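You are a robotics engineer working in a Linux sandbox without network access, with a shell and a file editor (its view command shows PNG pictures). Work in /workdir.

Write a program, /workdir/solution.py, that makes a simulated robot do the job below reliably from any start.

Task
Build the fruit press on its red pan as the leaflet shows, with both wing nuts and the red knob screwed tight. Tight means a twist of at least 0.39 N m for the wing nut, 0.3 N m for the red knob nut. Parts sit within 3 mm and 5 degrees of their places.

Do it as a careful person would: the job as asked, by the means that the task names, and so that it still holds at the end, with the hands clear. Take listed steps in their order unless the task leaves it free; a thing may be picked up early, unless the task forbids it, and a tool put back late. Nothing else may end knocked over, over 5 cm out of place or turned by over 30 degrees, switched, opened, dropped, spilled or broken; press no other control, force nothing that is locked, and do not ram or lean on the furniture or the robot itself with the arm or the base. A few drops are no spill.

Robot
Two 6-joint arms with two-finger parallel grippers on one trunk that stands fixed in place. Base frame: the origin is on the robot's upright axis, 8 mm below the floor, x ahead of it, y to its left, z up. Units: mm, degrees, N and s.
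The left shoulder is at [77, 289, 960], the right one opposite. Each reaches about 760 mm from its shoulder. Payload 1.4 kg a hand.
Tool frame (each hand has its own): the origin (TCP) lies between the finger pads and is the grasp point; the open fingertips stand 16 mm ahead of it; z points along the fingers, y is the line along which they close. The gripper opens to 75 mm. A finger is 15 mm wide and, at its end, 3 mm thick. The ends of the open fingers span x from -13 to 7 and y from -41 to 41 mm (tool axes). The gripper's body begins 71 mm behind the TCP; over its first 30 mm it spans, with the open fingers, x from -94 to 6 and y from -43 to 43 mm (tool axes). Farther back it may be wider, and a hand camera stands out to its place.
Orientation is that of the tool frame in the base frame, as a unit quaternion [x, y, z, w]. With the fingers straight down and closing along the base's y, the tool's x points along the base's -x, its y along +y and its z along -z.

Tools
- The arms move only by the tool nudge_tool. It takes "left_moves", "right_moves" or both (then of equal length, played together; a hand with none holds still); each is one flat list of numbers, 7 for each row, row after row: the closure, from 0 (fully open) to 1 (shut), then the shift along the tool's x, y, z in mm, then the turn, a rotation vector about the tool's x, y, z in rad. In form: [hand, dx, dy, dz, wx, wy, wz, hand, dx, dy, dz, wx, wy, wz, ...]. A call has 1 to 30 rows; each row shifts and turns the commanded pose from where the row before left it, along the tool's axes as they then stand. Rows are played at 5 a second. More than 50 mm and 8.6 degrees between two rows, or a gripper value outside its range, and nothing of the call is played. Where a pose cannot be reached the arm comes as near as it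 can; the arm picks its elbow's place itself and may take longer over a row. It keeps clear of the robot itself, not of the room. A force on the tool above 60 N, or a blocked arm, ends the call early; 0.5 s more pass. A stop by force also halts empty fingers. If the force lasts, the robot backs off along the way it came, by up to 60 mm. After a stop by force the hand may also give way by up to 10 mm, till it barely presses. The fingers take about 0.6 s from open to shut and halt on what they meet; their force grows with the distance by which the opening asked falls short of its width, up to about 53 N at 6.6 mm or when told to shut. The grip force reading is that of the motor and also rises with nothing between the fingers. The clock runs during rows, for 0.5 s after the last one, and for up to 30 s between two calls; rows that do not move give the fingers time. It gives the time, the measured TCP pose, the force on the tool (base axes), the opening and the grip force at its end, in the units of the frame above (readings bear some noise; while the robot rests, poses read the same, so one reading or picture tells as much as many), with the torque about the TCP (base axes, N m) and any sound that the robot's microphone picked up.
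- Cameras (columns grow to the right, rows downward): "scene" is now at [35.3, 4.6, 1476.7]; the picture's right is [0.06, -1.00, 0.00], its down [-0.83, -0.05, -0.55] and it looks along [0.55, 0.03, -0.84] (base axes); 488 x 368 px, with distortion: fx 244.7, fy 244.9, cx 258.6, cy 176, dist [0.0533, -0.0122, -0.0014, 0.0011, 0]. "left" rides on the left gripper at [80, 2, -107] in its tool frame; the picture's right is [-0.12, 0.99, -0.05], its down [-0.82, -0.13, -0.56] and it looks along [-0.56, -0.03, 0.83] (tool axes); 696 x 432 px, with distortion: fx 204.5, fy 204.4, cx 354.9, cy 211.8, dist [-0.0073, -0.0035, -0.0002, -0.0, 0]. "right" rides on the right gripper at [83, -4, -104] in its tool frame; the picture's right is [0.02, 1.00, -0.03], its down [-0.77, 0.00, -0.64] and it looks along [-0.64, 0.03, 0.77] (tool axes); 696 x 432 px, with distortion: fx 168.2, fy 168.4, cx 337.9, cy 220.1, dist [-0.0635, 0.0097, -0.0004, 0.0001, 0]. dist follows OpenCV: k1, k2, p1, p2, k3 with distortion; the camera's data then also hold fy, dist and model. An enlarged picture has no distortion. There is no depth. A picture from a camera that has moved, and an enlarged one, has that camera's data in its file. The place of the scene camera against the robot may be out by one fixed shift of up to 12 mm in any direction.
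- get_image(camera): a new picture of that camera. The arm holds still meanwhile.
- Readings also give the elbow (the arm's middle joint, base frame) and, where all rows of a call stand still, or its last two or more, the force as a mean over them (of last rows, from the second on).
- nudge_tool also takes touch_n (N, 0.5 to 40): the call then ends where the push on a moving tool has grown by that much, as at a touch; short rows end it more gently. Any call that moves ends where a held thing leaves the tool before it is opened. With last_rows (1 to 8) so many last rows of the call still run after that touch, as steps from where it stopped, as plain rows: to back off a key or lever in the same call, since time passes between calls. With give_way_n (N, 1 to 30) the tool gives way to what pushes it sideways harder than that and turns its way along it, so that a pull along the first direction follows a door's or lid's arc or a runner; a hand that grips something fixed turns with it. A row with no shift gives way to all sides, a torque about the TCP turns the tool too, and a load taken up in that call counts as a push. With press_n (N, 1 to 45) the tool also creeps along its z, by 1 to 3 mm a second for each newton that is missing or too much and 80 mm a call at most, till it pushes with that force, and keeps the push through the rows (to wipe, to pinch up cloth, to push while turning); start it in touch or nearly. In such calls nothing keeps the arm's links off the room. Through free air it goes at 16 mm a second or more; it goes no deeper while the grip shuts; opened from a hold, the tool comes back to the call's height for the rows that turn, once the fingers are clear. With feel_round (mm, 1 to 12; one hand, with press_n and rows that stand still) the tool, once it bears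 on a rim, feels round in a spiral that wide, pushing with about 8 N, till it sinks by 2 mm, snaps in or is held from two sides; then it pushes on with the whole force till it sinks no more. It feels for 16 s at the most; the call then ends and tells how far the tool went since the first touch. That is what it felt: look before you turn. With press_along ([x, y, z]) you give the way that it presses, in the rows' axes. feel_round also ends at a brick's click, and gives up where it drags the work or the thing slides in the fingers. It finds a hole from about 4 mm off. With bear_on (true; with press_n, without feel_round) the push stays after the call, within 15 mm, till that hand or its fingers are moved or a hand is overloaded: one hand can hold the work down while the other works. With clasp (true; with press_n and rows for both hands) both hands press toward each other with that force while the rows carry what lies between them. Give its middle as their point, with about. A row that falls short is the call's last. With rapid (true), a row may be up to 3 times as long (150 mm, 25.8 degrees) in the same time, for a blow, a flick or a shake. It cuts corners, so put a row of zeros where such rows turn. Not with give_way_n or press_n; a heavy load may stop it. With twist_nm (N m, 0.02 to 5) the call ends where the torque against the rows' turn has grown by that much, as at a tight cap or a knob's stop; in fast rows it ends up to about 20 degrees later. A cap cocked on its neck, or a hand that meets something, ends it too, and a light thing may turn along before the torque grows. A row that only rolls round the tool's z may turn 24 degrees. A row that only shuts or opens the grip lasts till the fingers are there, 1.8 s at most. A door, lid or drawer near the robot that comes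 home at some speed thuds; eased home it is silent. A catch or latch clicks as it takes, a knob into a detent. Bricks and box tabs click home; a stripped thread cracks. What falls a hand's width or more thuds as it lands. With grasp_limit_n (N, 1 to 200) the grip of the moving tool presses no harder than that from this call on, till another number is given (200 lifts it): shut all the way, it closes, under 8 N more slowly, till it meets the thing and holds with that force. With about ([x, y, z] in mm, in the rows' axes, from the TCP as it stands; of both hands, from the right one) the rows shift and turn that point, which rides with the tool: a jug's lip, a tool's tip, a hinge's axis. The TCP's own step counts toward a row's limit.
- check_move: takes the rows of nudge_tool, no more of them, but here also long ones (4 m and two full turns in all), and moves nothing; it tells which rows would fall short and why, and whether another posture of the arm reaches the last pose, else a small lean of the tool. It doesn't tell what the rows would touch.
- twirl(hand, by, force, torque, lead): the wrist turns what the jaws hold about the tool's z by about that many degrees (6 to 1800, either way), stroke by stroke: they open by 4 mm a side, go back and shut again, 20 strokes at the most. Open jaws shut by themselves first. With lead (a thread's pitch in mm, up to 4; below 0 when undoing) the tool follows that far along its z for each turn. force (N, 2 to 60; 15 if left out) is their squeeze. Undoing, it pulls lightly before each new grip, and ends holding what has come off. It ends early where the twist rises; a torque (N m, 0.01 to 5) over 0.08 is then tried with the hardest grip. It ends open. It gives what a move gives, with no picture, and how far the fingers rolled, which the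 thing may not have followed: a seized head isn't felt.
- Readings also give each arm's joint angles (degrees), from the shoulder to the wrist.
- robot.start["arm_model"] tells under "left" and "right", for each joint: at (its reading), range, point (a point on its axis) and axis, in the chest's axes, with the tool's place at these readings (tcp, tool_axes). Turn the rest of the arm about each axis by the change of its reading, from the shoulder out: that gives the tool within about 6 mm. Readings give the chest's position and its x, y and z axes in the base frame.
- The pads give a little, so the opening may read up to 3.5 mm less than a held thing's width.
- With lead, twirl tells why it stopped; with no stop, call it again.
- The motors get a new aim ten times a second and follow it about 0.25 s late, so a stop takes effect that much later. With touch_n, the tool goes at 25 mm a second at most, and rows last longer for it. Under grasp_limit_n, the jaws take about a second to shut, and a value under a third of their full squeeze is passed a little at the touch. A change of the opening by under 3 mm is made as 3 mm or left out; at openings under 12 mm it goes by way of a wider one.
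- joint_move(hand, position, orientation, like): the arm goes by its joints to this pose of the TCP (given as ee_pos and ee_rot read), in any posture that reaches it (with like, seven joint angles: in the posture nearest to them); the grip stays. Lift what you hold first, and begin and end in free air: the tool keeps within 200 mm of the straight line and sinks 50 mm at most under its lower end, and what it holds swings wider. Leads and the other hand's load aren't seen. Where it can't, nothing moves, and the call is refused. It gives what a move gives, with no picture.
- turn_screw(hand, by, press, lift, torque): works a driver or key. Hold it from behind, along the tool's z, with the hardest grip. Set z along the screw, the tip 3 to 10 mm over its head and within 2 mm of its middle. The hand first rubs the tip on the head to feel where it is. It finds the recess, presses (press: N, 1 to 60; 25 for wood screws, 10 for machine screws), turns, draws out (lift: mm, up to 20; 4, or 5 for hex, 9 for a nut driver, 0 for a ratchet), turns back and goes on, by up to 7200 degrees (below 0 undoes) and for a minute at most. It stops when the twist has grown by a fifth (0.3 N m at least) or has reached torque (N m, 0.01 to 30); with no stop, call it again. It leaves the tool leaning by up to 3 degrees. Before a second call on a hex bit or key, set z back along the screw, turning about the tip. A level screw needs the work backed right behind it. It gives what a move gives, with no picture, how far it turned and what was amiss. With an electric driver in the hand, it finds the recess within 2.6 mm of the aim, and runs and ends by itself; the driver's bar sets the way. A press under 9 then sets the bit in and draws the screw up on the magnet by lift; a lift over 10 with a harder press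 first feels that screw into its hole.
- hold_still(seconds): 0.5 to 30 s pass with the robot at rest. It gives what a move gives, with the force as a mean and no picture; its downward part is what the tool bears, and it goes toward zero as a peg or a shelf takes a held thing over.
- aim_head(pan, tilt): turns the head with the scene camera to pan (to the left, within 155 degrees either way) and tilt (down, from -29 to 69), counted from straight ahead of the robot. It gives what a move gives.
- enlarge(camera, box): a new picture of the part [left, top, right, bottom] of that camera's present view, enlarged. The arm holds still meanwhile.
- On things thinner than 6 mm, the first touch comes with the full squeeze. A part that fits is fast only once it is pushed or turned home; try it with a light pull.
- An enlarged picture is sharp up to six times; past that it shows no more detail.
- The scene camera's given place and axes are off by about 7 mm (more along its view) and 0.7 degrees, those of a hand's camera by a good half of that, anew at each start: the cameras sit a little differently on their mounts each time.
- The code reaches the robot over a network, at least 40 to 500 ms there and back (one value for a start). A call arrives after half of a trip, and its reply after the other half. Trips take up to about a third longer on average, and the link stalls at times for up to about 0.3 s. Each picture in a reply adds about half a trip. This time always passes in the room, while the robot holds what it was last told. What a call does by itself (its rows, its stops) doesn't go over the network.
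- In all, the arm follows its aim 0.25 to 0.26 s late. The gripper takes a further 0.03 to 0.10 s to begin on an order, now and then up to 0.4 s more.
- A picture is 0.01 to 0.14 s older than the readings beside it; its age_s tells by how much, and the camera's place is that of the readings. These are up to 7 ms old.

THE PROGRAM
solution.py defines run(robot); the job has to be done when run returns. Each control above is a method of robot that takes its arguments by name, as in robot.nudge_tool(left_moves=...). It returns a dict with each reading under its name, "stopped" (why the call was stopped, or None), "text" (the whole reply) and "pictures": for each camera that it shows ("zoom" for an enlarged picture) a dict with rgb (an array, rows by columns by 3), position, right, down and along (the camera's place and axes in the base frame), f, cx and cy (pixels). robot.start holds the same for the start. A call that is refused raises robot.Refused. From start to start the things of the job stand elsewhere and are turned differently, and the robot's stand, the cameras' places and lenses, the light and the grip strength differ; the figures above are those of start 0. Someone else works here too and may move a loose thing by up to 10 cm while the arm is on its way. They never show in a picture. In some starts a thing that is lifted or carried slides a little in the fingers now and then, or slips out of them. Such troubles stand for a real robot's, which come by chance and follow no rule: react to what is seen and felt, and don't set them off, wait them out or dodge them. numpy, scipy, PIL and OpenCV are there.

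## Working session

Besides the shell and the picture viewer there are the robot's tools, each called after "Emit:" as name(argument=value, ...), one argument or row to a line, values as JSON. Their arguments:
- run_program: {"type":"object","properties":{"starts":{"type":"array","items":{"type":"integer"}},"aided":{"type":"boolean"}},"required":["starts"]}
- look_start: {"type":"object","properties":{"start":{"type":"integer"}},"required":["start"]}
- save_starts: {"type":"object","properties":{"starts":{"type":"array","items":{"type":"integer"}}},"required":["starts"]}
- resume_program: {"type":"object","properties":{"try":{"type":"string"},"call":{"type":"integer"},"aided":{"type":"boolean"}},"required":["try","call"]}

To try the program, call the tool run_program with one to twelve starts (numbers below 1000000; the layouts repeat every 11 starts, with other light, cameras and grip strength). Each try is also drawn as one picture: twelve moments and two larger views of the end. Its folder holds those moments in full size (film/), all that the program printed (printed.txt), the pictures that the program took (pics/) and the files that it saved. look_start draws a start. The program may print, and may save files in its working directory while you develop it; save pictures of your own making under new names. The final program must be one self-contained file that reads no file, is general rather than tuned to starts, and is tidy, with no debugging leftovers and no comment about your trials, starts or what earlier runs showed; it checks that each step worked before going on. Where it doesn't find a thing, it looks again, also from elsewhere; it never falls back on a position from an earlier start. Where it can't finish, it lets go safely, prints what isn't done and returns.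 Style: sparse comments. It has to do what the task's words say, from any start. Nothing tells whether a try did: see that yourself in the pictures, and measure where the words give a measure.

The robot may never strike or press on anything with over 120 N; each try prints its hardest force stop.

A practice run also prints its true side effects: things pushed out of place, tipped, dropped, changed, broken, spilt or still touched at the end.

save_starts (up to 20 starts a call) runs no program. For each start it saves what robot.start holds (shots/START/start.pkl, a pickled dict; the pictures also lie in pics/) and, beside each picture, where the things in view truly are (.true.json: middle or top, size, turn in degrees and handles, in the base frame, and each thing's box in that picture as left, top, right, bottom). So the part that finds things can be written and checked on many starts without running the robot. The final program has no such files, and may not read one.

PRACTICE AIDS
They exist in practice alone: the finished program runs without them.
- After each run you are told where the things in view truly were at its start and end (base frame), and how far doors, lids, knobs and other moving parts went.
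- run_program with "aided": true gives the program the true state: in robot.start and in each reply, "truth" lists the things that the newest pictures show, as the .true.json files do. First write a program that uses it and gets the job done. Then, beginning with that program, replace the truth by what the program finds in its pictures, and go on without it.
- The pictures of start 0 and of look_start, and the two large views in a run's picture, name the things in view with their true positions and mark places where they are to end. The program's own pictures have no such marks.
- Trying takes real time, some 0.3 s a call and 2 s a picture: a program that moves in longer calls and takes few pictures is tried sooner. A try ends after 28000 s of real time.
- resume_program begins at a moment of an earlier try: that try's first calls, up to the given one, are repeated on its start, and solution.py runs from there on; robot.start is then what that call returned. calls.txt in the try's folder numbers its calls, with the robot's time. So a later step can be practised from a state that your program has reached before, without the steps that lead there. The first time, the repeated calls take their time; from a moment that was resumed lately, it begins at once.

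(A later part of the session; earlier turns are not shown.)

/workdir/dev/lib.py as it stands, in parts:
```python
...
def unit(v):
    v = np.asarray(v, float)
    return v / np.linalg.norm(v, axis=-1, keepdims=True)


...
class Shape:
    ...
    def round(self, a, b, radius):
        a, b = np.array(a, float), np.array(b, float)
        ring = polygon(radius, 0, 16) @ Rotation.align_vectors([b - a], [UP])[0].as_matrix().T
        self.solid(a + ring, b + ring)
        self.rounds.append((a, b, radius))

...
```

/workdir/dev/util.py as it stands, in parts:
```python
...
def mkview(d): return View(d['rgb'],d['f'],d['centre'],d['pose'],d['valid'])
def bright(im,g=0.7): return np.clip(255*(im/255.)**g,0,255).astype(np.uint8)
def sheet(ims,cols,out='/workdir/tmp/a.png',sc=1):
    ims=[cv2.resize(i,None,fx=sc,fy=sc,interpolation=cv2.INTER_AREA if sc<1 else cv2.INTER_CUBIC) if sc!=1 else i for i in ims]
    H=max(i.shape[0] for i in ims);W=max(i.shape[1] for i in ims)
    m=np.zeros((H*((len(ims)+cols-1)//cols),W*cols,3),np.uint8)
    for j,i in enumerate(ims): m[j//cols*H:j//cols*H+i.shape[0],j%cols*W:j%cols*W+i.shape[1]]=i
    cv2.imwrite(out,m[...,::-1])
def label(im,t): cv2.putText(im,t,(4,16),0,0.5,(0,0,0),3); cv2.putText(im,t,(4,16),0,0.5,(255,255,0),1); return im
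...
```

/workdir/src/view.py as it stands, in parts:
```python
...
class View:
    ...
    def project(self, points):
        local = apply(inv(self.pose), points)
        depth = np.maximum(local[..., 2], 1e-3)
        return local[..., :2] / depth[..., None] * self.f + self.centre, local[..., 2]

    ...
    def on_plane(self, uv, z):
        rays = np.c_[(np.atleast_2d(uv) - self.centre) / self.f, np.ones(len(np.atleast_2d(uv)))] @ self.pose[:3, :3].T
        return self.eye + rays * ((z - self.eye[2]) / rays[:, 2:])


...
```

Emit:
run_program(
  starts=[0,1,2,3,4,5,6,7,8,9,10],
  aided=true,
)

```text
start 0: the program ran to its end; ended at 83 s after 56 calls; force stops 0; side effects: none; picture: runs/009_start0/film.png
truly, at the start (base frame, mm): press pan middle [570.0, 83.0, 839.0], turned -96.0 degrees; foot ring middle [574.0, 381.0, 762.0], turned -129.0 degrees; oak stave middle [499.0, -147.0, 800.0], turned -137.0 degrees; oak stave middle [573.0, -178.0, 800.0], turned -81.0 degrees; oak stave middle [472.0, -121.0, 800.0], turned 86.0 degrees; oak stave middle [688.0, -291.0, 795.0], turned 127.0 degrees; oak stave middle [663.0, -112.0, 795.0], turned 3.0 degrees; oak stave middle [727.0, -131.0, 795.0], turned -101.0 degrees; oak stave middle [772.0, -175.0, 795.0], turned 62.0 degrees; oak stave middle [678.0, -192.0, 795.0], turned 173.0 degrees; long sleeve middle [522.0, -255.0, 783.0], turned 155.0 degrees; short sleeve middle [468.0, -259.0, 774.0], turned -105.0 degrees; long sleeve middle [487.0, -203.0, 783.0], turned -140.0 degrees; short sleeve middle [477.0, -321.0, 774.0], turned -8.0 degrees; top hoop middle [414.0, 365.0, 762.0], turned -92.0 degrees; press plate middle [408.0, -158.0, 815.0], turned 114.0 degrees
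truly, at the end (base frame, mm): press pan middle [570.0, 83.0, 839.0], turned -96.0 degrees; foot ring middle [574.0, 381.0, 762.0], turned -129.0 degrees; oak stave middle [499.0, -147.0, 800.0], turned -137.0 degrees; oak stave middle [573.0, -178.0, 800.0], turned -81.0 degrees; oak stave middle [472.0, -121.0, 800.0], turned 86.0 degrees; oak stave middle [688.0, -291.0, 795.0], turned 127.0 degrees; oak stave middle [663.0, -112.0, 795.0], turned 3.0 degrees; oak stave middle [727.0, -131.0, 795.0], turned -101.0 degrees; oak stave middle [772.0, -175.0, 795.0], turned 62.0 degrees; oak stave middle [678.0, -192.0, 795.0], turned 173.0 degrees; long sleeve middle [522.0, -255.0, 783.0], turned 155.0 degrees; short sleeve middle [468.0, -259.0, 774.0], turned -105.0 degrees; long sleeve middle [487.0, -203.0, 783.0], turned -140.0 degrees; short sleeve middle [477.0, -321.0, 774.0], turned -8.0 degrees; top hoop middle [414.0, 365.0, 762.0], turned -92.0 degrees; press plate middle [408.0, -158.0, 815.0], turned 114.0 degrees
606 (730, 1772, 3) 91 14

start 1: the program ran to its end; ended at 94 s after 64 calls; force stops 0; side effects: none; picture: runs/009_start1/film.png
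truly, at the start (base frame, mm): press pan middle [388.0, -153.0, 843.0], turned -96.0 degrees; foot ring middle [273.0, 156.0, 763.0], turned 109.0 degrees; oak stave middle [315.0, -414.0, 802.0], turned 111.0 degrees; oak stave middle [347.0, -454.0, 802.0], turned 88.0 degrees; oak stave middle [375.0, -408.0, 802.0], turned -84.0 degrees; oak stave middle [473.0, -420.0, 797.0], turned 176.0 degrees; oak stave middle [505.0, -385.0, 797.0], turned -22.0 degrees; oak stave middle [489.0, -494.0, 797.0], turned -38.0 degrees; oak stave middle [561.0, -546.0, 797.0], turned 179.0 degrees; oak stave middle [399.0, -572.0, 802.0], turned 88.0 degrees; long sleeve middle [268.0, -537.0, 785.0], turned -71.0 degrees; short sleeve middle [273.0, -384.0, 776.0], turned 15.0 degrees; long sleeve middle [270.0, -469.0, 785.0], turned -151.0 degrees; short sleeve middle [283.0, -568.0, 776.0], turned -139.0 degrees; top hoop middle [433.0, 137.0, 763.0], turned -67.0 degrees; press plate middle [207.0, -411.0, 818.0], turned 163.0 degrees
truly, at the end (base frame, mm): press pan middle [388.0, -153.0, 843.0], turned -96.0 degrees; foot ring middle [273.0, 156.0, 763.0], turned 109.0 degrees; oak stave middle [315.0, -414.0, 802.0], turned 111.0 degrees; oak stave middle [347.0, -454.0, 802.0], turned 88.0 degrees; oak stave middle [375.0, -408.0, 802.0], turned -84.0 degrees; oak stave middle [473.0, -420.0, 797.0], turned 176.0 degrees; oak stave middle [505.0, -385.0, 797.0], turned -22.0 degrees; oak stave middle [489.0, -494.0, 797.0], turned -38.0 degrees; oak stave middle [561.0, -546.0, 797.0], turned 179.0 degrees; oak stave middle [399.0, -572.0, 802.0], turned 88.0 degrees; long sleeve middle [268.0, -537.0, 785.0], turned -71.0 degrees; short sleeve middle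 [273.0, -384.0, 776.0], turned 15.0 degrees; long sleeve middle [270.0, -469.0, 785.0], turned -151.0 degrees; short sleeve middle [283.0, -568.0, 776.0], turned -139.0 degrees; top hoop middle [433.0, 137.0, 763.0], turned -67.0 degrees; press plate middle [207.0, -411.0, 818.0], turned 163.0 degrees
705 (1229, 1675, 3) 100 21

start 2: the program ran to its end; ended at 93 s after 60 calls; force stops 0; side effects: none; picture: runs/009_start2/film.png
truly, at the start (base frame, mm): press pan middle [496.0, -108.0, 824.0], turned -77.0 degrees; foot ring middle [344.0, 139.0, 746.0], turned 85.0 degrees; oak stave middle [543.0, -373.0, 784.0], turned -70.0 degrees; oak stave middle [422.0, -390.0, 784.0], turned 102.0 degrees; oak stave middle [478.0, -370.0, 784.0], turned 29.0 degrees; oak stave middle [500.0, -514.0, 784.0], turned 85.0 degrees; oak stave middle [655.0, -417.0, 779.0], turned 28.0 degrees; oak stave middle [639.0, -356.0, 779.0], turned 123.0 degrees; oak stave middle [644.0, -535.0, 779.0], turned 29.0 degrees; oak stave middle [674.0, -484.0, 779.0], turned 143.0 degrees; long sleeve middle [442.0, -355.0, 768.0], turned -18.0 degrees; short sleeve middle [492.0, -421.0, 758.0], turned 5.0 degrees; long sleeve middle [431.0, -312.0, 768.0], turned 76.0 degrees; short sleeve middle [458.0, -520.0, 758.0], turned 92.0 degrees; top hoop middle [517.0, 145.0, 746.0], turned 74.0 degrees; press plate middle [365.0, -344.0, 800.0], turned -75.0 degrees
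truly, at the end (base frame, mm): press pan middle [496.0, -108.0, 824.0], turned -77.0 degrees; foot ring middle [344.0, 139.0, 746.0], turned 85.0 degrees; oak stave middle [543.0, -373.0, 784.0], turned -70.0 degrees; oak stave middle [422.0, -390.0, 784.0], turned 102.0 degrees; oak stave middle [478.0, -370.0, 784.0], turned 29.0 degrees; oak stave middle [500.0, -514.0, 784.0], turned 85.0 degrees; oak stave middle [655.0, -417.0, 779.0], turned 28.0 degrees; oak stave middle [639.0, -356.0, 779.0], turned 123.0 degrees; oak stave middle [644.0, -535.0, 779.0], turned 29.0 degrees; oak stave middle [674.0, -484.0, 779.0], turned 143.0 degrees; long sleeve middle [442.0, -355.0, 768.0], turned -18.0 degrees; short sleeve middle [492.0, -421.0, 758.0], turned 5.0 degrees; long sleeve middle [431.0, -312.0, 768.0], turned 76.0 degrees; short sleeve middle [458.0, -520.0, 758.0], turned 92.0 degrees; top hoop middle [517.0, 145.0, 746.0], turned 74.0 degrees; press plate middle [365.0, -344.0, 800.0], turned -75.0 degrees
772 (998, 1572, 3) 99 15

start 3: the program ran to its end; ended at 87 s after 56 calls; force stops 0; side effects: none; picture: runs/009_start3/film.png
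truly, at the start (base frame, mm): press pan middle [559.0, 142.0, 829.0], turned -69.0 degrees; foot ring middle [379.0, 401.0, 747.0], turned -42.0 degrees; oak stave middle [534.0, -119.0, 787.0], turned 96.0 degrees; oak stave middle [540.0, -178.0, 787.0], turned 96.0 degrees; oak stave middle [573.0, -228.0, 787.0], turned 97.0 degrees; oak stave middle [583.0, -323.0, 787.0], turned 139.0 degrees; oak stave middle [779.0, -256.0, 782.0], turned 6.0 degrees; oak stave middle [685.0, -169.0, 782.0], turned -108.0 degrees; oak stave middle [711.0, -230.0, 782.0], turned 133.0 degrees; oak stave middle [678.0, -96.0, 782.0], turned 93.0 degrees; long sleeve middle [456.0, -234.0, 770.0], turned 76.0 degrees; short sleeve middle [453.0, -127.0, 760.0], turned -156.0 degrees; long sleeve middle [460.0, -195.0, 770.0], turned 178.0 degrees; short sleeve middle [507.0, -290.0, 760.0], turned -54.0 degrees; top hoop middle [540.0, 424.0, 747.0], turned 136.0 degrees; press plate middle [375.0, -158.0, 804.0], turned -167.0 degrees
truly, at the end (base frame, mm): press pan middle [559.0, 142.0, 829.0], turned -69.0 degrees; foot ring middle [379.0, 401.0, 747.0], turned -42.0 degrees; oak stave middle [534.0, -119.0, 787.0], turned 96.0 degrees; oak stave middle [540.0, -178.0, 787.0], turned 96.0 degrees; oak stave middle [573.0, -228.0, 787.0], turned 97.0 degrees; oak stave middle [583.0, -323.0, 787.0], turned 139.0 degrees; oak stave middle [779.0, -256.0, 782.0], turned 6.0 degrees; oak stave middle [685.0, -169.0, 782.0], turned -108.0 degrees; oak stave middle [711.0, -230.0, 782.0], turned 133.0 degrees; oak stave middle [678.0, -96.0, 782.0], turned 93.0 degrees; long sleeve middle [456.0, -234.0, 770.0], turned 76.0 degrees; short sleeve middle [453.0, -127.0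, 760.0], turned -156.0 degrees; long sleeve middle [460.0, -195.0, 770.0], turned 178.0 degrees; short sleeve middle [507.0, -290.0, 760.0], turned -54.0 degrees; top hoop middle [540.0, 424.0, 747.0], turned 136.0 degrees; press plate middle [375.0, -158.0, 804.0], turned -167.0 degrees
473 (747, 1808, 3) 91 19

start 4: the program ran to its end; ended at 104 s after 60 calls; force stops 0; side effects: none; picture: runs/009_start4/film.png
truly, at the start (base frame, mm): press pan middle [446.0, -61.0, 841.0], turned -89.0 degrees; foot ring middle [283.0, 207.0, 763.0], turned 96.0 degrees; oak stave middle [444.0, -282.0, 802.0], turned 95.0 degrees; oak stave middle [422.0, -335.0, 802.0], turned 99.0 degrees; oak stave middle [454.0, -396.0, 802.0], turned 95.0 degrees; oak stave middle [578.0, -409.0, 797.0], turned -60.0 degrees; oak stave middle [487.0, -403.0, 802.0], turned 117.0 degrees; oak stave middle [482.0, -326.0, 802.0], turned 80.0 degrees; oak stave middle [567.0, -345.0, 797.0], turned -55.0 degrees; oak stave middle [619.0, -358.0, 797.0], turned -83.0 degrees; long sleeve middle [388.0, -261.0, 785.0], turned 15.0 degrees; short sleeve middle [412.0, -396.0, 776.0], turned 53.0 degrees; long sleeve middle [366.0, -304.0, 785.0], turned 15.0 degrees; short sleeve middle [388.0, -450.0, 776.0], turned -96.0 degrees; top hoop middle [439.0, 200.0, 763.0], turned 94.0 degrees; press plate middle [294.0, -309.0, 817.0], turned 65.0 degrees
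truly, at the end (base frame, mm): press pan middle [446.0, -61.0, 841.0], turned -89.0 degrees; foot ring middle [283.0, 207.0, 763.0], turned 96.0 degrees; oak stave middle [444.0, -282.0, 802.0], turned 95.0 degrees; oak stave middle [422.0, -335.0, 802.0], turned 99.0 degrees; oak stave middle [454.0, -396.0, 802.0], turned 95.0 degrees; oak stave middle [578.0, -409.0, 797.0], turned -60.0 degrees; oak stave middle [487.0, -403.0, 802.0], turned 117.0 degrees; oak stave middle [482.0, -326.0, 802.0], turned 80.0 degrees; oak stave middle [567.0, -345.0, 797.0], turned -55.0 degrees; oak stave middle [619.0, -358.0, 797.0], turned -83.0 degrees; long sleeve middle [388.0, -261.0, 785.0], turned 15.0 degrees; short sleeve middle [412.0, -396.0, 776.0], turned 53.0 degrees; long sleeve middle [366.0, -304.0, 785.0], turned 15.0 degrees; short sleeve middle [388.0, -450.0, 776.0], turned -96.0 degrees; top hoop middle [439.0, 200.0, 763.0], turned 94.0 degrees; press plate middle [294.0, -309.0, 817.0], turned 65.0 degrees
887 (982, 1736, 3) 106 15

start 5: the program ran to its end; ended at 104 s after 60 calls; force stops 0; side effects: none; picture: runs/009_start5/film.png
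truly, at the start (base frame, mm): press pan middle [516.0, -160.0, 826.0], turned 100.0 degrees; foot ring middle [367.0, 173.0, 744.0], turned -131.0 degrees; oak stave middle [451.0, -369.0, 784.0], turned 85.0 degrees; oak stave middle [417.0, -430.0, 784.0], turned 71.0 degrees; oak stave middle [466.0, -475.0, 784.0], turned 73.0 degrees; oak stave middle [649.0, -431.0, 780.0], turned 179.0 degrees; oak stave middle [580.0, -396.0, 780.0], turned 71.0 degrees; oak stave middle [556.0, -573.0, 780.0], turned -53.0 degrees; oak stave middle [594.0, -455.0, 780.0], turned -24.0 degrees; oak stave middle [648.0, -506.0, 780.0], turned 100.0 degrees; long sleeve middle [368.0, -302.0, 762.0], turned 171.0 degrees; short sleeve middle [394.0, -467.0, 758.0], turned -139.0 degrees; long sleeve middle [374.0, -437.0, 767.0], turned -29.0 degrees; short sleeve middle [392.0, -519.0, 758.0], turned 0.0 degrees; top hoop middle [522.0, 160.0, 744.0], turned 87.0 degrees; press plate middle [298.0, -362.0, 801.0], turned 63.0 degrees
truly, at the end (base frame, mm): press pan middle [516.0, -160.0, 826.0], turned 100.0 degrees; foot ring middle [367.0, 173.0, 744.0], turned -131.0 degrees; oak stave middle [451.0, -369.0, 784.0], turned 85.0 degrees; oak stave middle [417.0, -430.0, 784.0], turned 71.0 degrees; oak stave middle [466.0, -475.0, 784.0], turned 73.0 degrees; oak stave middle [649.0, -431.0, 780.0], turned 179.0 degrees; oak stave middle [580.0, -396.0, 780.0], turned 71.0 degrees; oak stave middle [556.0, -573.0, 780.0], turned -53.0 degrees; oak stave middle [594.0, -455.0, 780.0], turned -24.0 degrees; oak stave middle [648.0, -506.0, 780.0], turned 100.0 degrees; long sleeve middle [368.0, -302.0, 762.0], turned 171.0 degrees; short sleeve middle [394.0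, -467.0, 758.0], turned -139.0 degrees; long sleeve middle [374.0, -437.0, 767.0], turned -29.0 degrees; short sleeve middle [392.0, -519.0, 758.0], turned 0.0 degrees; top hoop middle [522.0, 160.0, 744.0], turned 87.0 degrees; press plate middle [298.0, -362.0, 801.0], turned 63.0 degrees
867 (965, 1689, 3) 106 19

start 6: the program ran to its end; ended at 102 s after 60 calls; force stops 0; side effects: none; picture: runs/009_start6/film.png
truly, at the start (base frame, mm): press pan middle [425.0, -86.0, 840.0], turned -73.0 degrees; foot ring middle [263.0, 181.0, 758.0], turned 102.0 degrees; oak stave middle [455.0, -322.0, 799.0], turned 100.0 degrees; oak stave middle [443.0, -365.0, 799.0], turned 108.0 degrees; oak stave middle [422.0, -481.0, 799.0], turned -101.0 degrees; oak stave middle [486.0, -497.0, 799.0], turned 100.0 degrees; oak stave middle [587.0, -330.0, 794.0], turned -129.0 degrees; oak stave middle [639.0, -475.0, 794.0], turned 77.0 degrees; oak stave middle [687.0, -505.0, 794.0], turned -2.0 degrees; oak stave middle [592.0, -382.0, 794.0], turned -15.0 degrees; long sleeve middle [389.0, -352.0, 782.0], turned -137.0 degrees; short sleeve middle [350.0, -280.0, 767.0], turned -18.0 degrees; long sleeve middle [414.0, -377.0, 782.0], turned -14.0 degrees; short sleeve middle [415.0, -529.0, 772.0], turned 76.0 degrees; top hoop middle [413.0, 221.0, 758.0], turned -93.0 degrees; press plate middle [313.0, -362.0, 815.0], turned -52.0 degrees
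truly, at the end (base frame, mm): press pan middle [425.0, -86.0, 840.0], turned -73.0 degrees; foot ring middle [263.0, 181.0, 758.0], turned 102.0 degrees; oak stave middle [455.0, -322.0, 799.0], turned 100.0 degrees; oak stave middle [443.0, -365.0, 799.0], turned 108.0 degrees; oak stave middle [422.0, -481.0, 799.0], turned -101.0 degrees; oak stave middle [486.0, -497.0, 799.0], turned 100.0 degrees; oak stave middle [587.0, -330.0, 794.0], turned -129.0 degrees; oak stave middle [639.0, -475.0, 794.0], turned 77.0 degrees; oak stave middle [687.0, -505.0, 794.0], turned -2.0 degrees; oak stave middle [592.0, -382.0, 794.0], turned -15.0 degrees; long sleeve middle [389.0, -352.0, 782.0], turned -137.0 degrees; short sleeve middle [350.0, -280.0, 767.0], turned -18.0 degrees; long sleeve middle [414.0, -377.0, 782.0], turned -14.0 degrees; short sleeve middle [415.0, -529.0, 772.0], turned 76.0 degrees; top hoop middle [413.0, 221.0, 758.0], turned -93.0 degrees; press plate middle [313.0, -362.0, 815.0], turned -52.0 degrees
886 (905, 1710, 3) 102 20

start 7: the program ran to its end; ended at 91 s after 60 calls; force stops 0; side effects: none; picture: runs/009_start7/film.png
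truly, at the start (base frame, mm): press pan middle [550.0, 119.0, 835.0], turned -76.0 degrees; foot ring middle [373.0, 418.0, 757.0], turned -84.0 degrees; oak stave middle [556.0, -102.0, 795.0], turned -99.0 degrees; oak stave middle [491.0, -241.0, 795.0], turned -30.0 degrees; oak stave middle [570.0, -233.0, 795.0], turned 84.0 degrees; oak stave middle [565.0, -289.0, 795.0], turned 85.0 degrees; oak stave middle [741.0, -122.0, 791.0], turned -58.0 degrees; oak stave middle [686.0, -314.0, 791.0], turned 76.0 degrees; oak stave middle [760.0, -290.0, 791.0], turned 81.0 degrees; oak stave middle [595.0, -327.0, 795.0], turned 3.0 degrees; long sleeve middle [553.0, -189.0, 779.0], turned 164.0 degrees; short sleeve middle [521.0, -115.0, 769.0], turned -68.0 degrees; long sleeve middle [514.0, -149.0, 779.0], turned 12.0 degrees; short sleeve middle [491.0, -298.0, 769.0], turned -76.0 degrees; top hoop middle [526.0, 436.0, 757.0], turned 135.0 degrees; press plate middle [449.0, -119.0, 811.0], turned 30.0 degrees
truly, at the end (base frame, mm): press pan middle [550.0, 119.0, 835.0], turned -76.0 degrees; foot ring middle [373.0, 418.0, 757.0], turned -84.0 degrees; oak stave middle [556.0, -102.0, 795.0], turned -99.0 degrees; oak stave middle [491.0, -241.0, 795.0], turned -30.0 degrees; oak stave middle [570.0, -233.0, 795.0], turned 84.0 degrees; oak stave middle [565.0, -289.0, 795.0], turned 85.0 degrees; oak stave middle [741.0, -122.0, 791.0], turned -58.0 degrees; oak stave middle [686.0, -314.0, 791.0], turned 76.0 degrees; oak stave middle [760.0, -290.0, 791.0], turned 81.0 degrees; oak stave middle [595.0, -327.0, 795.0], turned 3.0 degrees; long sleeve middle [553.0, -189.0, 779.0], turned 164.0 degrees; short sleeve middle [521.0, -115.0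, 769.0], turned -68.0 degrees; long sleeve middle [514.0, -149.0, 779.0], turned 12.0 degrees; short sleeve middle [491.0, -298.0, 769.0], turned -76.0 degrees; top hoop middle [526.0, 436.0, 757.0], turned 135.0 degrees; press plate middle [449.0, -119.0, 811.0], turned 30.0 degrees
511 (1016, 1728, 3) 100 17

start 8: the program ran to its end; ended at 108 s after 60 calls; force stops 0; side effects: none; picture: runs/009_start8/film.png
truly, at the start (base frame, mm): press pan middle [574.0, 112.0, 842.0], turned -84.0 degrees; foot ring middle [384.0, 374.0, 761.0], turned -95.0 degrees; oak stave middle [515.0, -105.0, 801.0], turned 97.0 degrees; oak stave middle [548.0, -155.0, 801.0], turned 103.0 degrees; oak stave middle [548.0, -215.0, 801.0], turned 86.0 degrees; oak stave middle [644.0, -94.0, 797.0], turned 166.0 degrees; oak stave middle [571.0, -99.0, 801.0], turned 97.0 degrees; oak stave middle [578.0, -157.0, 801.0], turned 97.0 degrees; oak stave middle [674.0, -210.0, 797.0], turned 124.0 degrees; oak stave middle [742.0, -280.0, 797.0], turned 57.0 degrees; long sleeve middle [447.0, -132.0, 784.0], turned 170.0 degrees; short sleeve middle [484.0, -202.0, 775.0], turned 107.0 degrees; long sleeve middle [463.0, -254.0, 784.0], turned -177.0 degrees; short sleeve middle [501.0, -282.0, 775.0], turned 166.0 degrees; top hoop middle [543.0, 405.0, 761.0], turned -112.0 degrees; press plate middle [344.0, -150.0, 818.0], turned -69.0 degrees
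truly, at the end (base frame, mm): press pan middle [574.0, 112.0, 842.0], turned -84.0 degrees; foot ring middle [384.0, 374.0, 761.0], turned -95.0 degrees; oak stave middle [515.0, -105.0, 801.0], turned 97.0 degrees; oak stave middle [548.0, -155.0, 801.0], turned 103.0 degrees; oak stave middle [548.0, -215.0, 801.0], turned 86.0 degrees; oak stave middle [644.0, -94.0, 797.0], turned 166.0 degrees; oak stave middle [571.0, -99.0, 801.0], turned 97.0 degrees; oak stave middle [578.0, -157.0, 801.0], turned 97.0 degrees; oak stave middle [674.0, -210.0, 797.0], turned 124.0 degrees; oak stave middle [742.0, -280.0, 797.0], turned 57.0 degrees; long sleeve middle [447.0, -132.0, 784.0], turned 170.0 degrees; short sleeve middle [484.0, -202.0, 775.0], turned 107.0 degrees; long sleeve middle [463.0, -254.0, 784.0], turned -177.0 degrees; short sleeve middle [501.0, -282.0, 775.0], turned 166.0 degrees; top hoop middle [543.0, 405.0, 761.0], turned -112.0 degrees; press plate middle [344.0, -150.0, 818.0], turned -69.0 degrees
691 (902, 1724, 3) 109 14

start 9: the program ran to its end; ended at 92 s after 60 calls; force stops 0; side effects: none; picture: runs/009_start9/film.png
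truly, at the start (base frame, mm): press pan middle [483.0, 151.0, 839.0], turned -87.0 degrees; foot ring middle [305.0, 425.0, 762.0], turned 98.0 degrees; oak stave middle [508.0, -241.0, 800.0], turned 72.0 degrees; oak stave middle [420.0, -255.0, 800.0], turned 10.0 degrees; oak stave middle [504.0, -174.0, 800.0], turned -66.0 degrees; oak stave middle [482.0, -278.0, 800.0], turned 93.0 degrees; oak stave middle [623.0, -73.0, 795.0], turned -163.0 degrees; oak stave middle [618.0, -262.0, 795.0], turned 84.0 degrees; oak stave middle [721.0, -65.0, 795.0], turned -24.0 degrees; oak stave middle [516.0, -300.0, 800.0], turned -82.0 degrees; long sleeve middle [445.0, -195.0, 784.0], turned -141.0 degrees; short sleeve middle [401.0, -103.0, 775.0], turned 126.0 degrees; long sleeve middle [409.0, -152.0, 784.0], turned 56.0 degrees; short sleeve middle [406.0, -292.0, 775.0], turned 53.0 degrees; top hoop middle [464.0, 441.0, 762.0], turned -49.0 degrees; press plate middle [314.0, -135.0, 815.0], turned -152.0 degrees
truly, at the end (base frame, mm): press pan middle [483.0, 151.0, 839.0], turned -87.0 degrees; foot ring middle [305.0, 425.0, 762.0], turned 98.0 degrees; oak stave middle [508.0, -241.0, 800.0], turned 72.0 degrees; oak stave middle [420.0, -255.0, 800.0], turned 10.0 degrees; oak stave middle [504.0, -174.0, 800.0], turned -66.0 degrees; oak stave middle [482.0, -278.0, 800.0], turned 93.0 degrees; oak stave middle [623.0, -73.0, 795.0], turned -163.0 degrees; oak stave middle [618.0, -262.0, 795.0], turned 84.0 degrees; oak stave middle [721.0, -65.0, 795.0], turned -24.0 degrees; oak stave middle [516.0, -300.0, 800.0], turned -82.0 degrees; long sleeve middle [445.0, -195.0, 784.0], turned -141.0 degrees; short sleeve middle [401.0, -103.0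, 775.0], turned 126.0 degrees; long sleeve middle [409.0, -152.0, 784.0], turned 56.0 degrees; short sleeve middle [406.0, -292.0, 775.0], turned 53.0 degrees; top hoop middle [464.0, 441.0, 762.0], turned -49.0 degrees; press plate middle [314.0, -135.0, 815.0], turned -152.0 degrees
494 (949, 1658, 3) 97 16

start 10: the program ran to its end; ended at 86 s after 60 calls; force stops 0; side effects: none; picture: runs/009_start10/film.png
truly, at the start (base frame, mm): press pan middle [553.0, 130.0, 840.0], turned -95.0 degrees; foot ring middle [361.0, 424.0, 763.0], turned 126.0 degrees; oak stave middle [511.0, -114.0, 801.0], turned 107.0 degrees; oak stave middle [538.0, -163.0, 801.0], turned 89.0 degrees; oak stave middle [556.0, -210.0, 801.0], turned 79.0 degrees; oak stave middle [674.0, -202.0, 796.0], turned -71.0 degrees; oak stave middle [795.0, -175.0, 796.0], turned -165.0 degrees; oak stave middle [695.0, -124.0, 796.0], turned -147.0 degrees; oak stave middle [611.0, -164.0, 801.0], turned 96.0 degrees; oak stave middle [731.0, -282.0, 796.0], turned -68.0 degrees; long sleeve middle [488.0, -264.0, 785.0], turned -58.0 degrees; short sleeve middle [466.0, -115.0, 775.0], turned 72.0 degrees; long sleeve middle [497.0, -78.0, 785.0], turned 161.0 degrees; short sleeve middle [514.0, -210.0, 775.0], turned 54.0 degrees; top hoop middle [522.0, 441.0, 763.0], turned -130.0 degrees; press plate middle [370.0, -118.0, 817.0], turned -118.0 degrees
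truly, at the end (base frame, mm): press pan middle [553.0, 130.0, 840.0], turned -95.0 degrees; foot ring middle [361.0, 424.0, 763.0], turned 126.0 degrees; oak stave middle [511.0, -114.0, 801.0], turned 107.0 degrees; oak stave middle [538.0, -163.0, 801.0], turned 89.0 degrees; oak stave middle [556.0, -210.0, 801.0], turned 79.0 degrees; oak stave middle [674.0, -202.0, 796.0], turned -71.0 degrees; oak stave middle [795.0, -175.0, 796.0], turned -165.0 degrees; oak stave middle [695.0, -124.0, 796.0], turned -147.0 degrees; oak stave middle [611.0, -164.0, 801.0], turned 96.0 degrees; oak stave middle [731.0, -282.0, 796.0], turned -68.0 degrees; long sleeve middle [488.0, -264.0, 785.0], turned -58.0 degrees; short sleeve middle [466.0, -115.0, 775.0], turned 72.0 degrees; long sleeve middle [497.0, -78.0, 785.0], turned 161.0 degrees; short sleeve middle [514.0, -210.0, 775.0], turned 54.0 degrees; top hoop middle [522.0, 441.0, 763.0], turned -130.0 degrees; press plate middle [370.0, -118.0, 817.0], turned -118.0 degrees
596 (951, 1696, 3) 93 19
```

```bash
cd /workdir; ls runs; du -sh runs
```

```text
002_start0
003_start0
004_start0
005_start0
005_start2
006_start0
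007_start0
008_start0
009_start0
009_start1
009_start10
009_start2
009_start3
009_start4
009_start5
009_start6
009_start7
009_start8
009_start9
1.2G	runs
```

```bash
cd /workdir && cat > tmp/g.py <<'E'
import sys; sys.path.insert(0,'/workdir/dev')
from util import *
ims=[]
for s in range(11):
    D=pickle.load(open(f'/workdir/runs/009_start{s}/data.pkl','rb')); v=mkview(D['scene'])
    xs=np.arange(900,100,-1.9); ys=np.arange(680,-680,-1.9)
    Pp=np.stack(np.broadcast_arrays(xs[:,None],ys[None],745.),-1); uv=v.project(Pp)[0].astype(np.float32)
    im=cv2.remap(cv2.GaussianBlur(v.rgb,(0,0),.8),uv[...,0],uv[...,1],cv2.INTER_LINEAR)
    ims.append(label(im,str(s)))
sheet(ims,3,sc=.92)
E
python3 tmp/g.py
```

```text
(no output)
```

View /workdir/tmp/a.png

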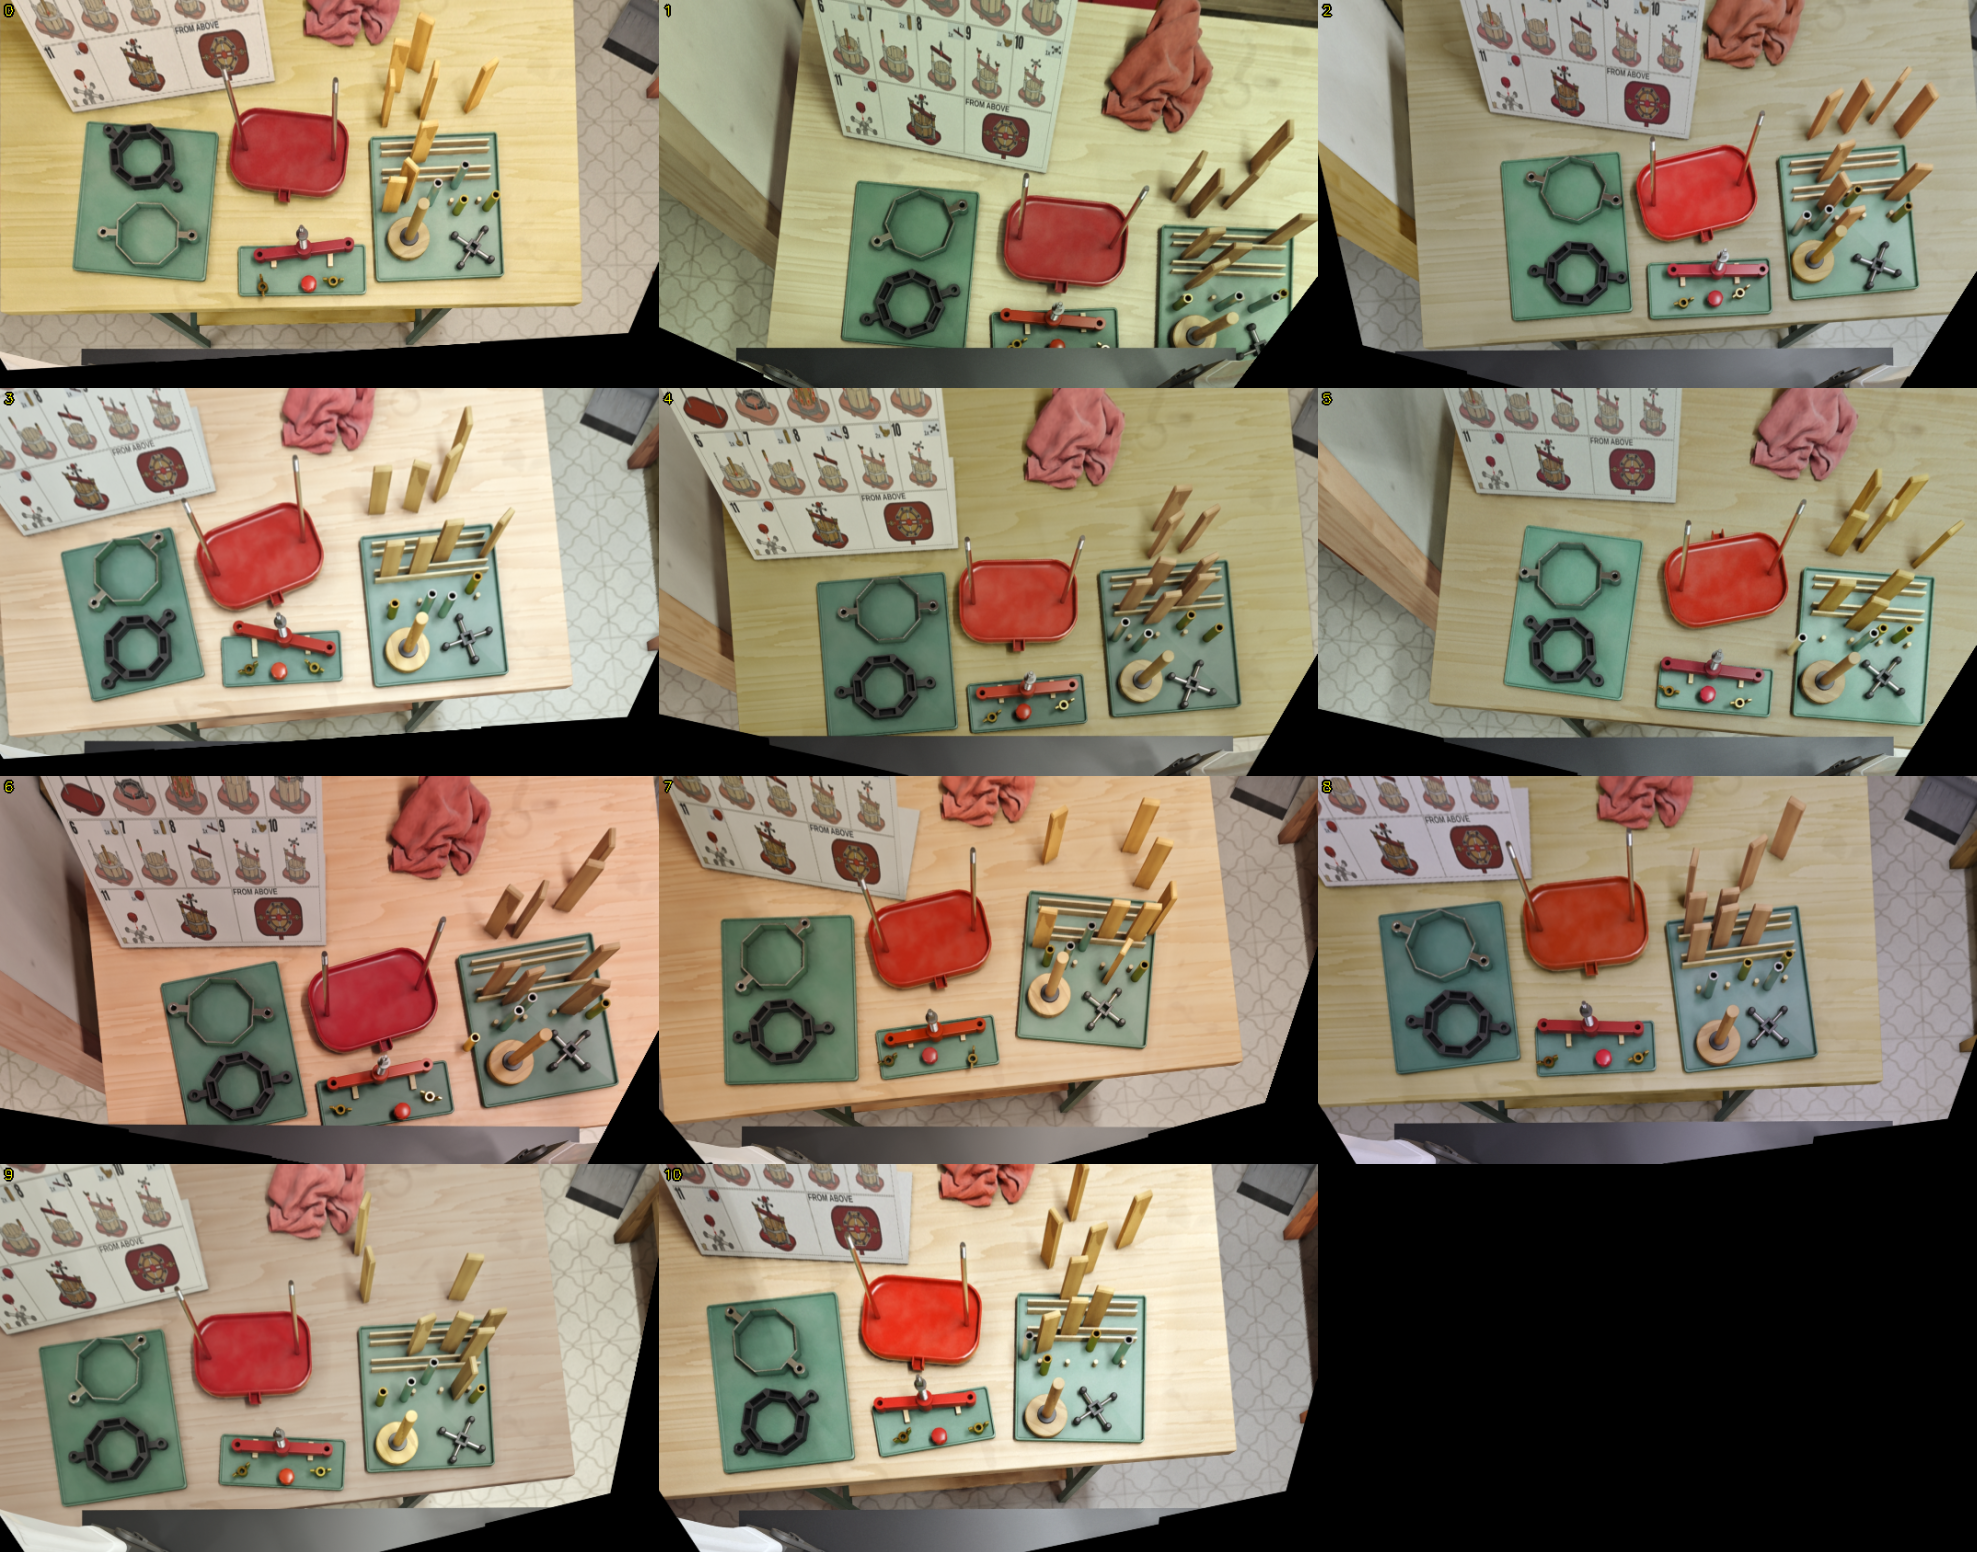

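```bash
cd /workdir && ls runs/009_start1/film | head -30; cat > tmp/g.py <<'E'
import sys; sys.path.insert(0,'/workdir/dev')
from util import *
D=pickle.load(open(f'/workdir/runs/009_start1/data.pkl','rb'))
ims=[label(bright(D['views'][i]['v']['rgb']),str(i)) for i in (0,2,5,6,8,13,16,17,19)]
import glob
f=sorted(glob.glob('runs/009_start1/film/*'))
ims+=[cv2.resize(cv2.imread(x)[...,::-1],(696,432)) for x in (f[1],f[7],f[-1])]
sheet(ims,3,sc=.85)
E
python3 tmp/g.py
```

```text
00_0s.png
01_7s.png
02_21s.png
03_27s.png
04_33s.png
05_45s.png
06_53s.png
07_66s.png
08_74s.png
09_80s.png
10_92s.png
11_94s.png
```

View /workdir/tmp/a.png

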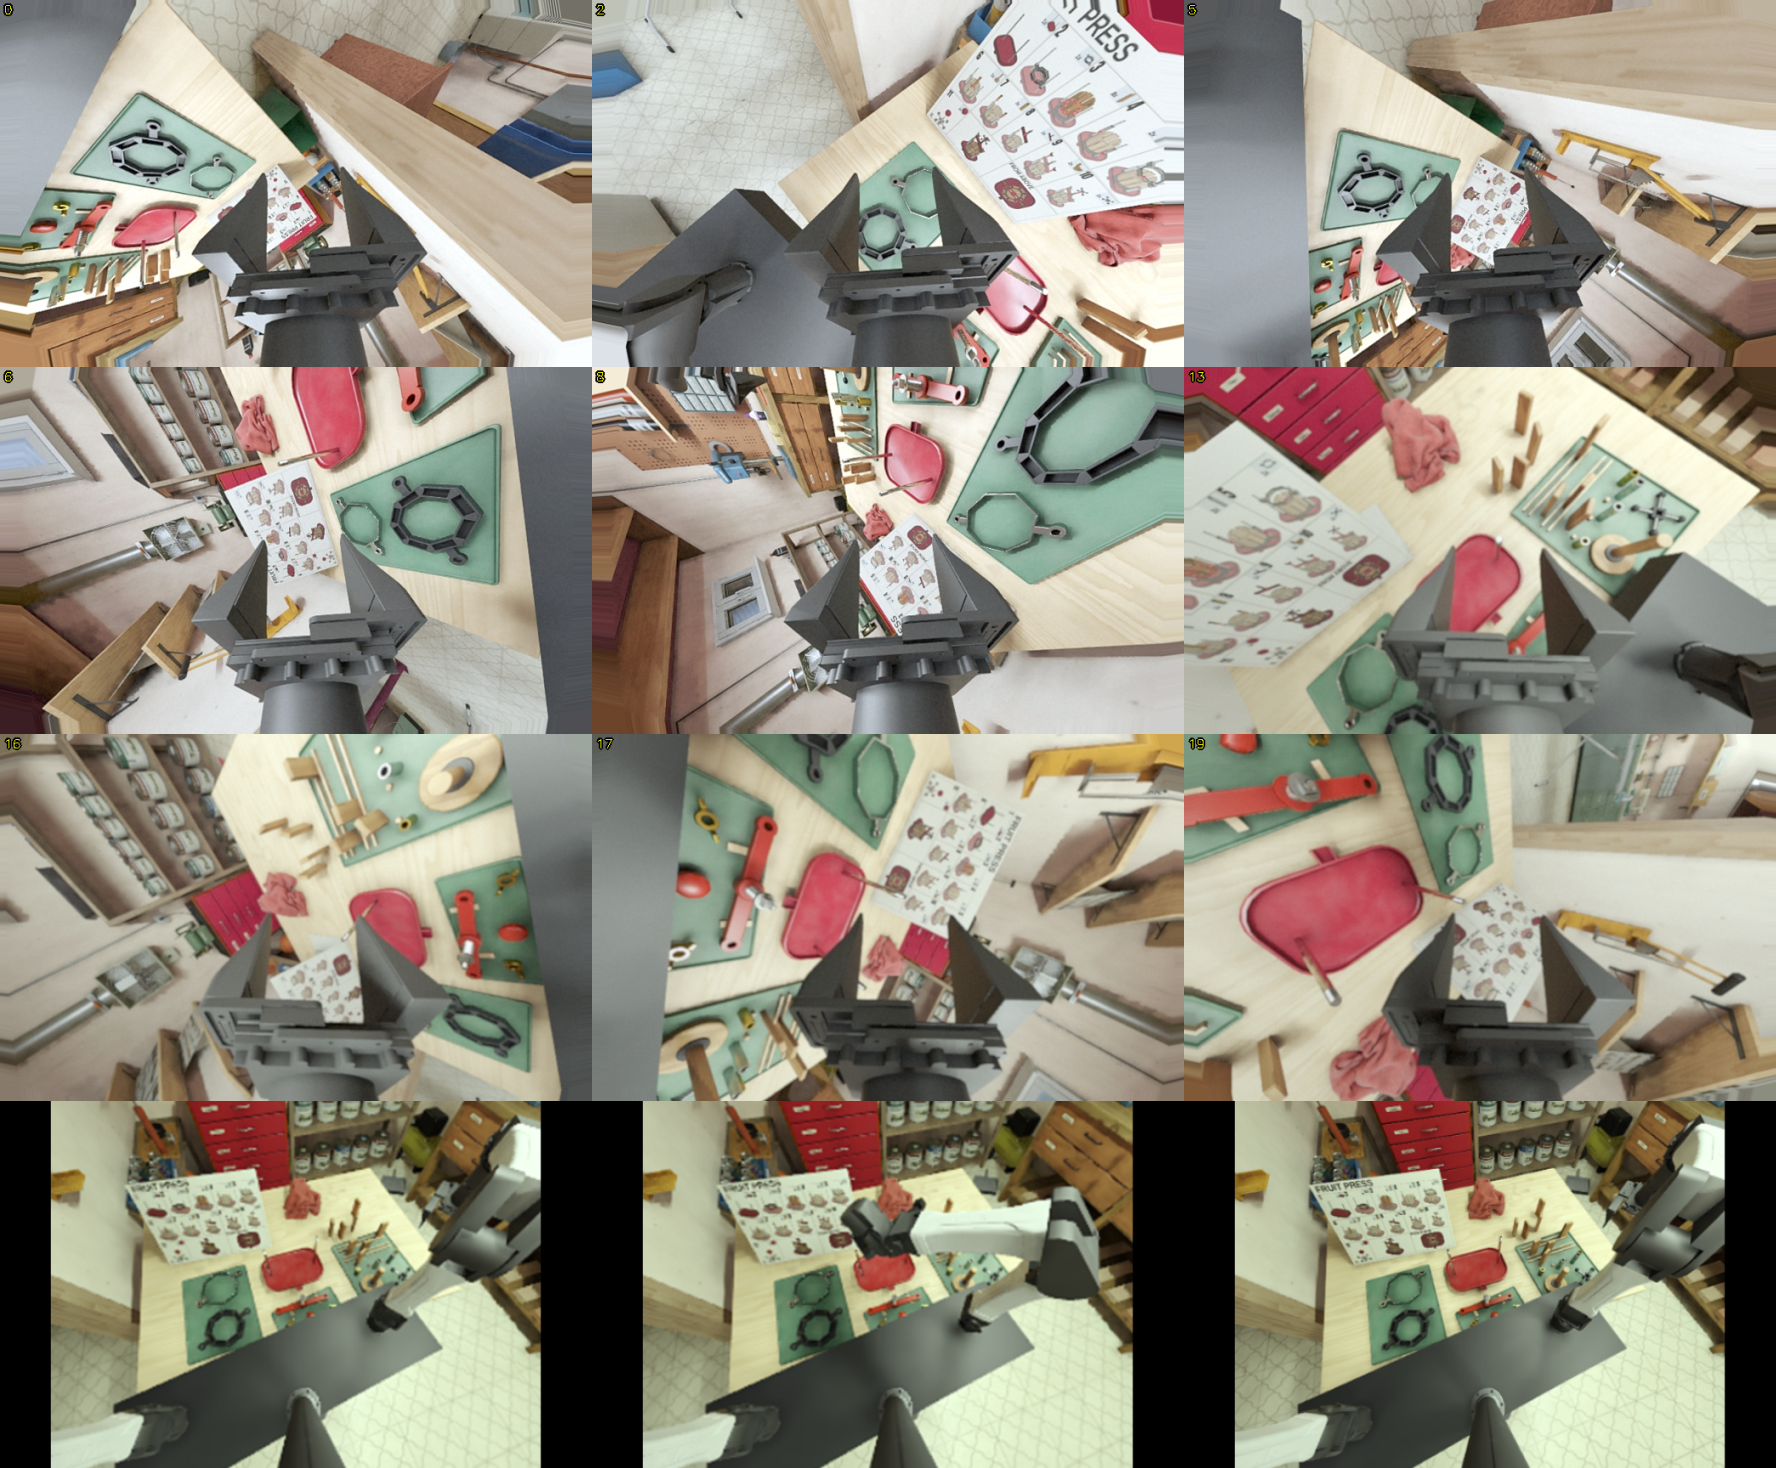

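```bash
cd /workdir && cat > tmp/g.py <<'E'
import sys; sys.path.insert(0,'/workdir/dev')
from util import *
D=pickle.load(open(f'/workdir/runs/009_start1/data.pkl','rb'))
def ray(i,k,uv):
    v=mkview(D['views'][i]['v']); uv=(np.array(uv)-[592*(k%3),367*(k//3)])/.85
    return v.eye,unit(v.on_plane(uv,0)[0]-v.eye)
for i,k,pts in [(0,0,[(90,50),(20,200)]),(5,2,[(1304,60),(1309,340)]),(6,3,[(514,390),(545,710)]),(16,6,[(518,750),(560,1080)]),(17,7,[(686,750),(658,1080)]),(2,1,[(735,190),(760,190),(640,290)]),(13,5,[(1680,552),(1620,600),(1770,610)])]:
    for p in pts:
        e,d=ray(i,k,p); print(i,e,[ (z,(e+d*(z-e[2])/d[2])[:2].round()) for z in (750,850,900,950)])
E
python3 tmp/g.py; python3 - <<'E'
import pickle
s=pickle.load(open('/workdir/shots/1/start.pkl','rb')); print(s.keys()); print(s['arm_model']['left'])
E
```

```text
0 [ 156.88  480.05 1176.04] [(750, array([137., 318.])), (850, array([142., 356.])), (900, array([144., 375.])), (950, array([147., 394.]))]
0 [ 156.88  480.05 1176.04] [(750, array([137., -62.])), (850, array([142.,  65.])), (900, array([144., 129.])), (950, array([146., 192.]))]
5 [ 156.86  398.4  1164.22] [(750, array([155., 395.])), (850, array([156., 396.])), (900, array([156., 396.])), (950, array([156., 397.]))]
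5 [ 156.86  398.4  1164.22] [(750, array([ 152., -403.])), (850, array([ 153., -210.])), (900, array([ 154., -113.])), (950, array([154., -16.]))]
6 [ 136.82   47.54 1087.38] [(750, array([161.,  23.])), (850, array([154.,  31.])), (900, array([150.,  34.])), (950, array([147.,  38.]))]
6 [ 136.82   47.54 1087.38] [(750, array([166., 604.])), (850, array([157., 439.])), (900, array([153., 357.])), (950, array([149., 274.]))]
16 [ 157.69 -411.76 1164.71] [(750, array([ 145., -399.])), (850, array([ 148., -402.])), (900, array([ 149., -404.])), (950, array([ 151., -405.]))]
16 [ 157.69 -411.76 1164.71] [(750, array([154., 299.])), (850, array([155., 127.])), (900, array([155.,  42.])), (950, array([156., -44.]))]
17 [ 133.1   -57.25 1079.93] [(750, array([165.,   5.])), (850, array([156., -14.])), (900, array([151., -23.])), (950, array([146., -33.]))]
17 [ 133.1   -57.25 1079.93] [(750, array([ 168., -478.])), (850, array([ 157., -350.])), (900, array([ 152., -287.])), (950, array([ 147., -223.]))]
2 [ 341.1   192.58 1150.9 ] [(750, array([ 79., 521.])), (850, array([144., 439.])), (900, array([177., 398.])), (950, array([210., 357.]))]
2 [ 341.1   192.58 1150.9 ] [(750, array([122., 474.])), (850, array([177., 404.])), (900, array([204., 369.])), (950, array([231., 334.]))]
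2 [ 341.1   192.58 1150.9 ] [(750, array([-215.,  487.])), (850, array([-76., 413.])), (900, array([ -7., 377.])), (950, array([ 63., 340.]))]
13 [ 349.16 -199.53 1153.65] [(750, array([  90., -511.])), (850, array([ 154., -434.])), (900, array([ 187., -395.])), (950, array([ 219., -357.]))]
13 [ 349.16 -199.53 1153.65] [(750, array([ 123., -347.])), (850, array([ 179., -311.])), (900, array([ 207., -292.])), (950, array([ 235., -274.]))]
13 [ 349.16 -199.53 1153.65] [(750, array([ -93., -514.])), (850, array([  16., -436.])), (900, array([  71., -397.])), (950, array([ 126., -358.]))]
dict_keys(['stopped', 'text', 'time_s', 'left_ee_pos', 'left_ee_rot', 'left_ft_force', 'left_ft_torque', 'left_width', 'left_gripper_force', 'left_joint angles', 'left_elbow', 'right_ee_pos', 'right_ee_rot', 'right_ft_force', 'right_ft_torque', 'right_width', 'right_gripper_force', 'right_joint angles', 'right_elbow', 'chest position', 'chest axes', 'head pan, tilt', 'pictures', 'arm_model'])
{'at': [51.17, 31.46, 0.0, 64.48, 83.76, 89.72, 51.1], 'range': [[-148.0, 173.0], [-88.0, 118.0], [0.0, 0.0], [2.0, 175.0], [-88.0, 88.0], [2.0, 178.0], [-118.0, 118.0]], 'point': [[60.0, 300.0, -40.9], [72.5, 284.4, 0.0], [72.5, 284.4, 0.0], [158.9, 177.1, 225.2], [315.6, -17.6, 259.5], [340.7, -48.7, 185.7], [315.9, -18.1, 150.2]], 'axis': [[0.0, 0.0, -1.0], [0.779, 0.6271, 0.0], [0.0, 0.0, 0.0], [0.779, 0.6271, 0.0], [0.779, 0.6271, 0.0], [0.627, -0.779, 0.0052], [0.0005, 0.0071, 1.0]], 'slides': [False, False, False, False, False, False, False], 'tcp': [271.8, -19.0, 19.2], 'tool_axes': [[-1.0, 0.0012, 0.0005], [0.0012, 1.0, -0.0071], [-0.0005, -0.0071, -1.0]]}
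```

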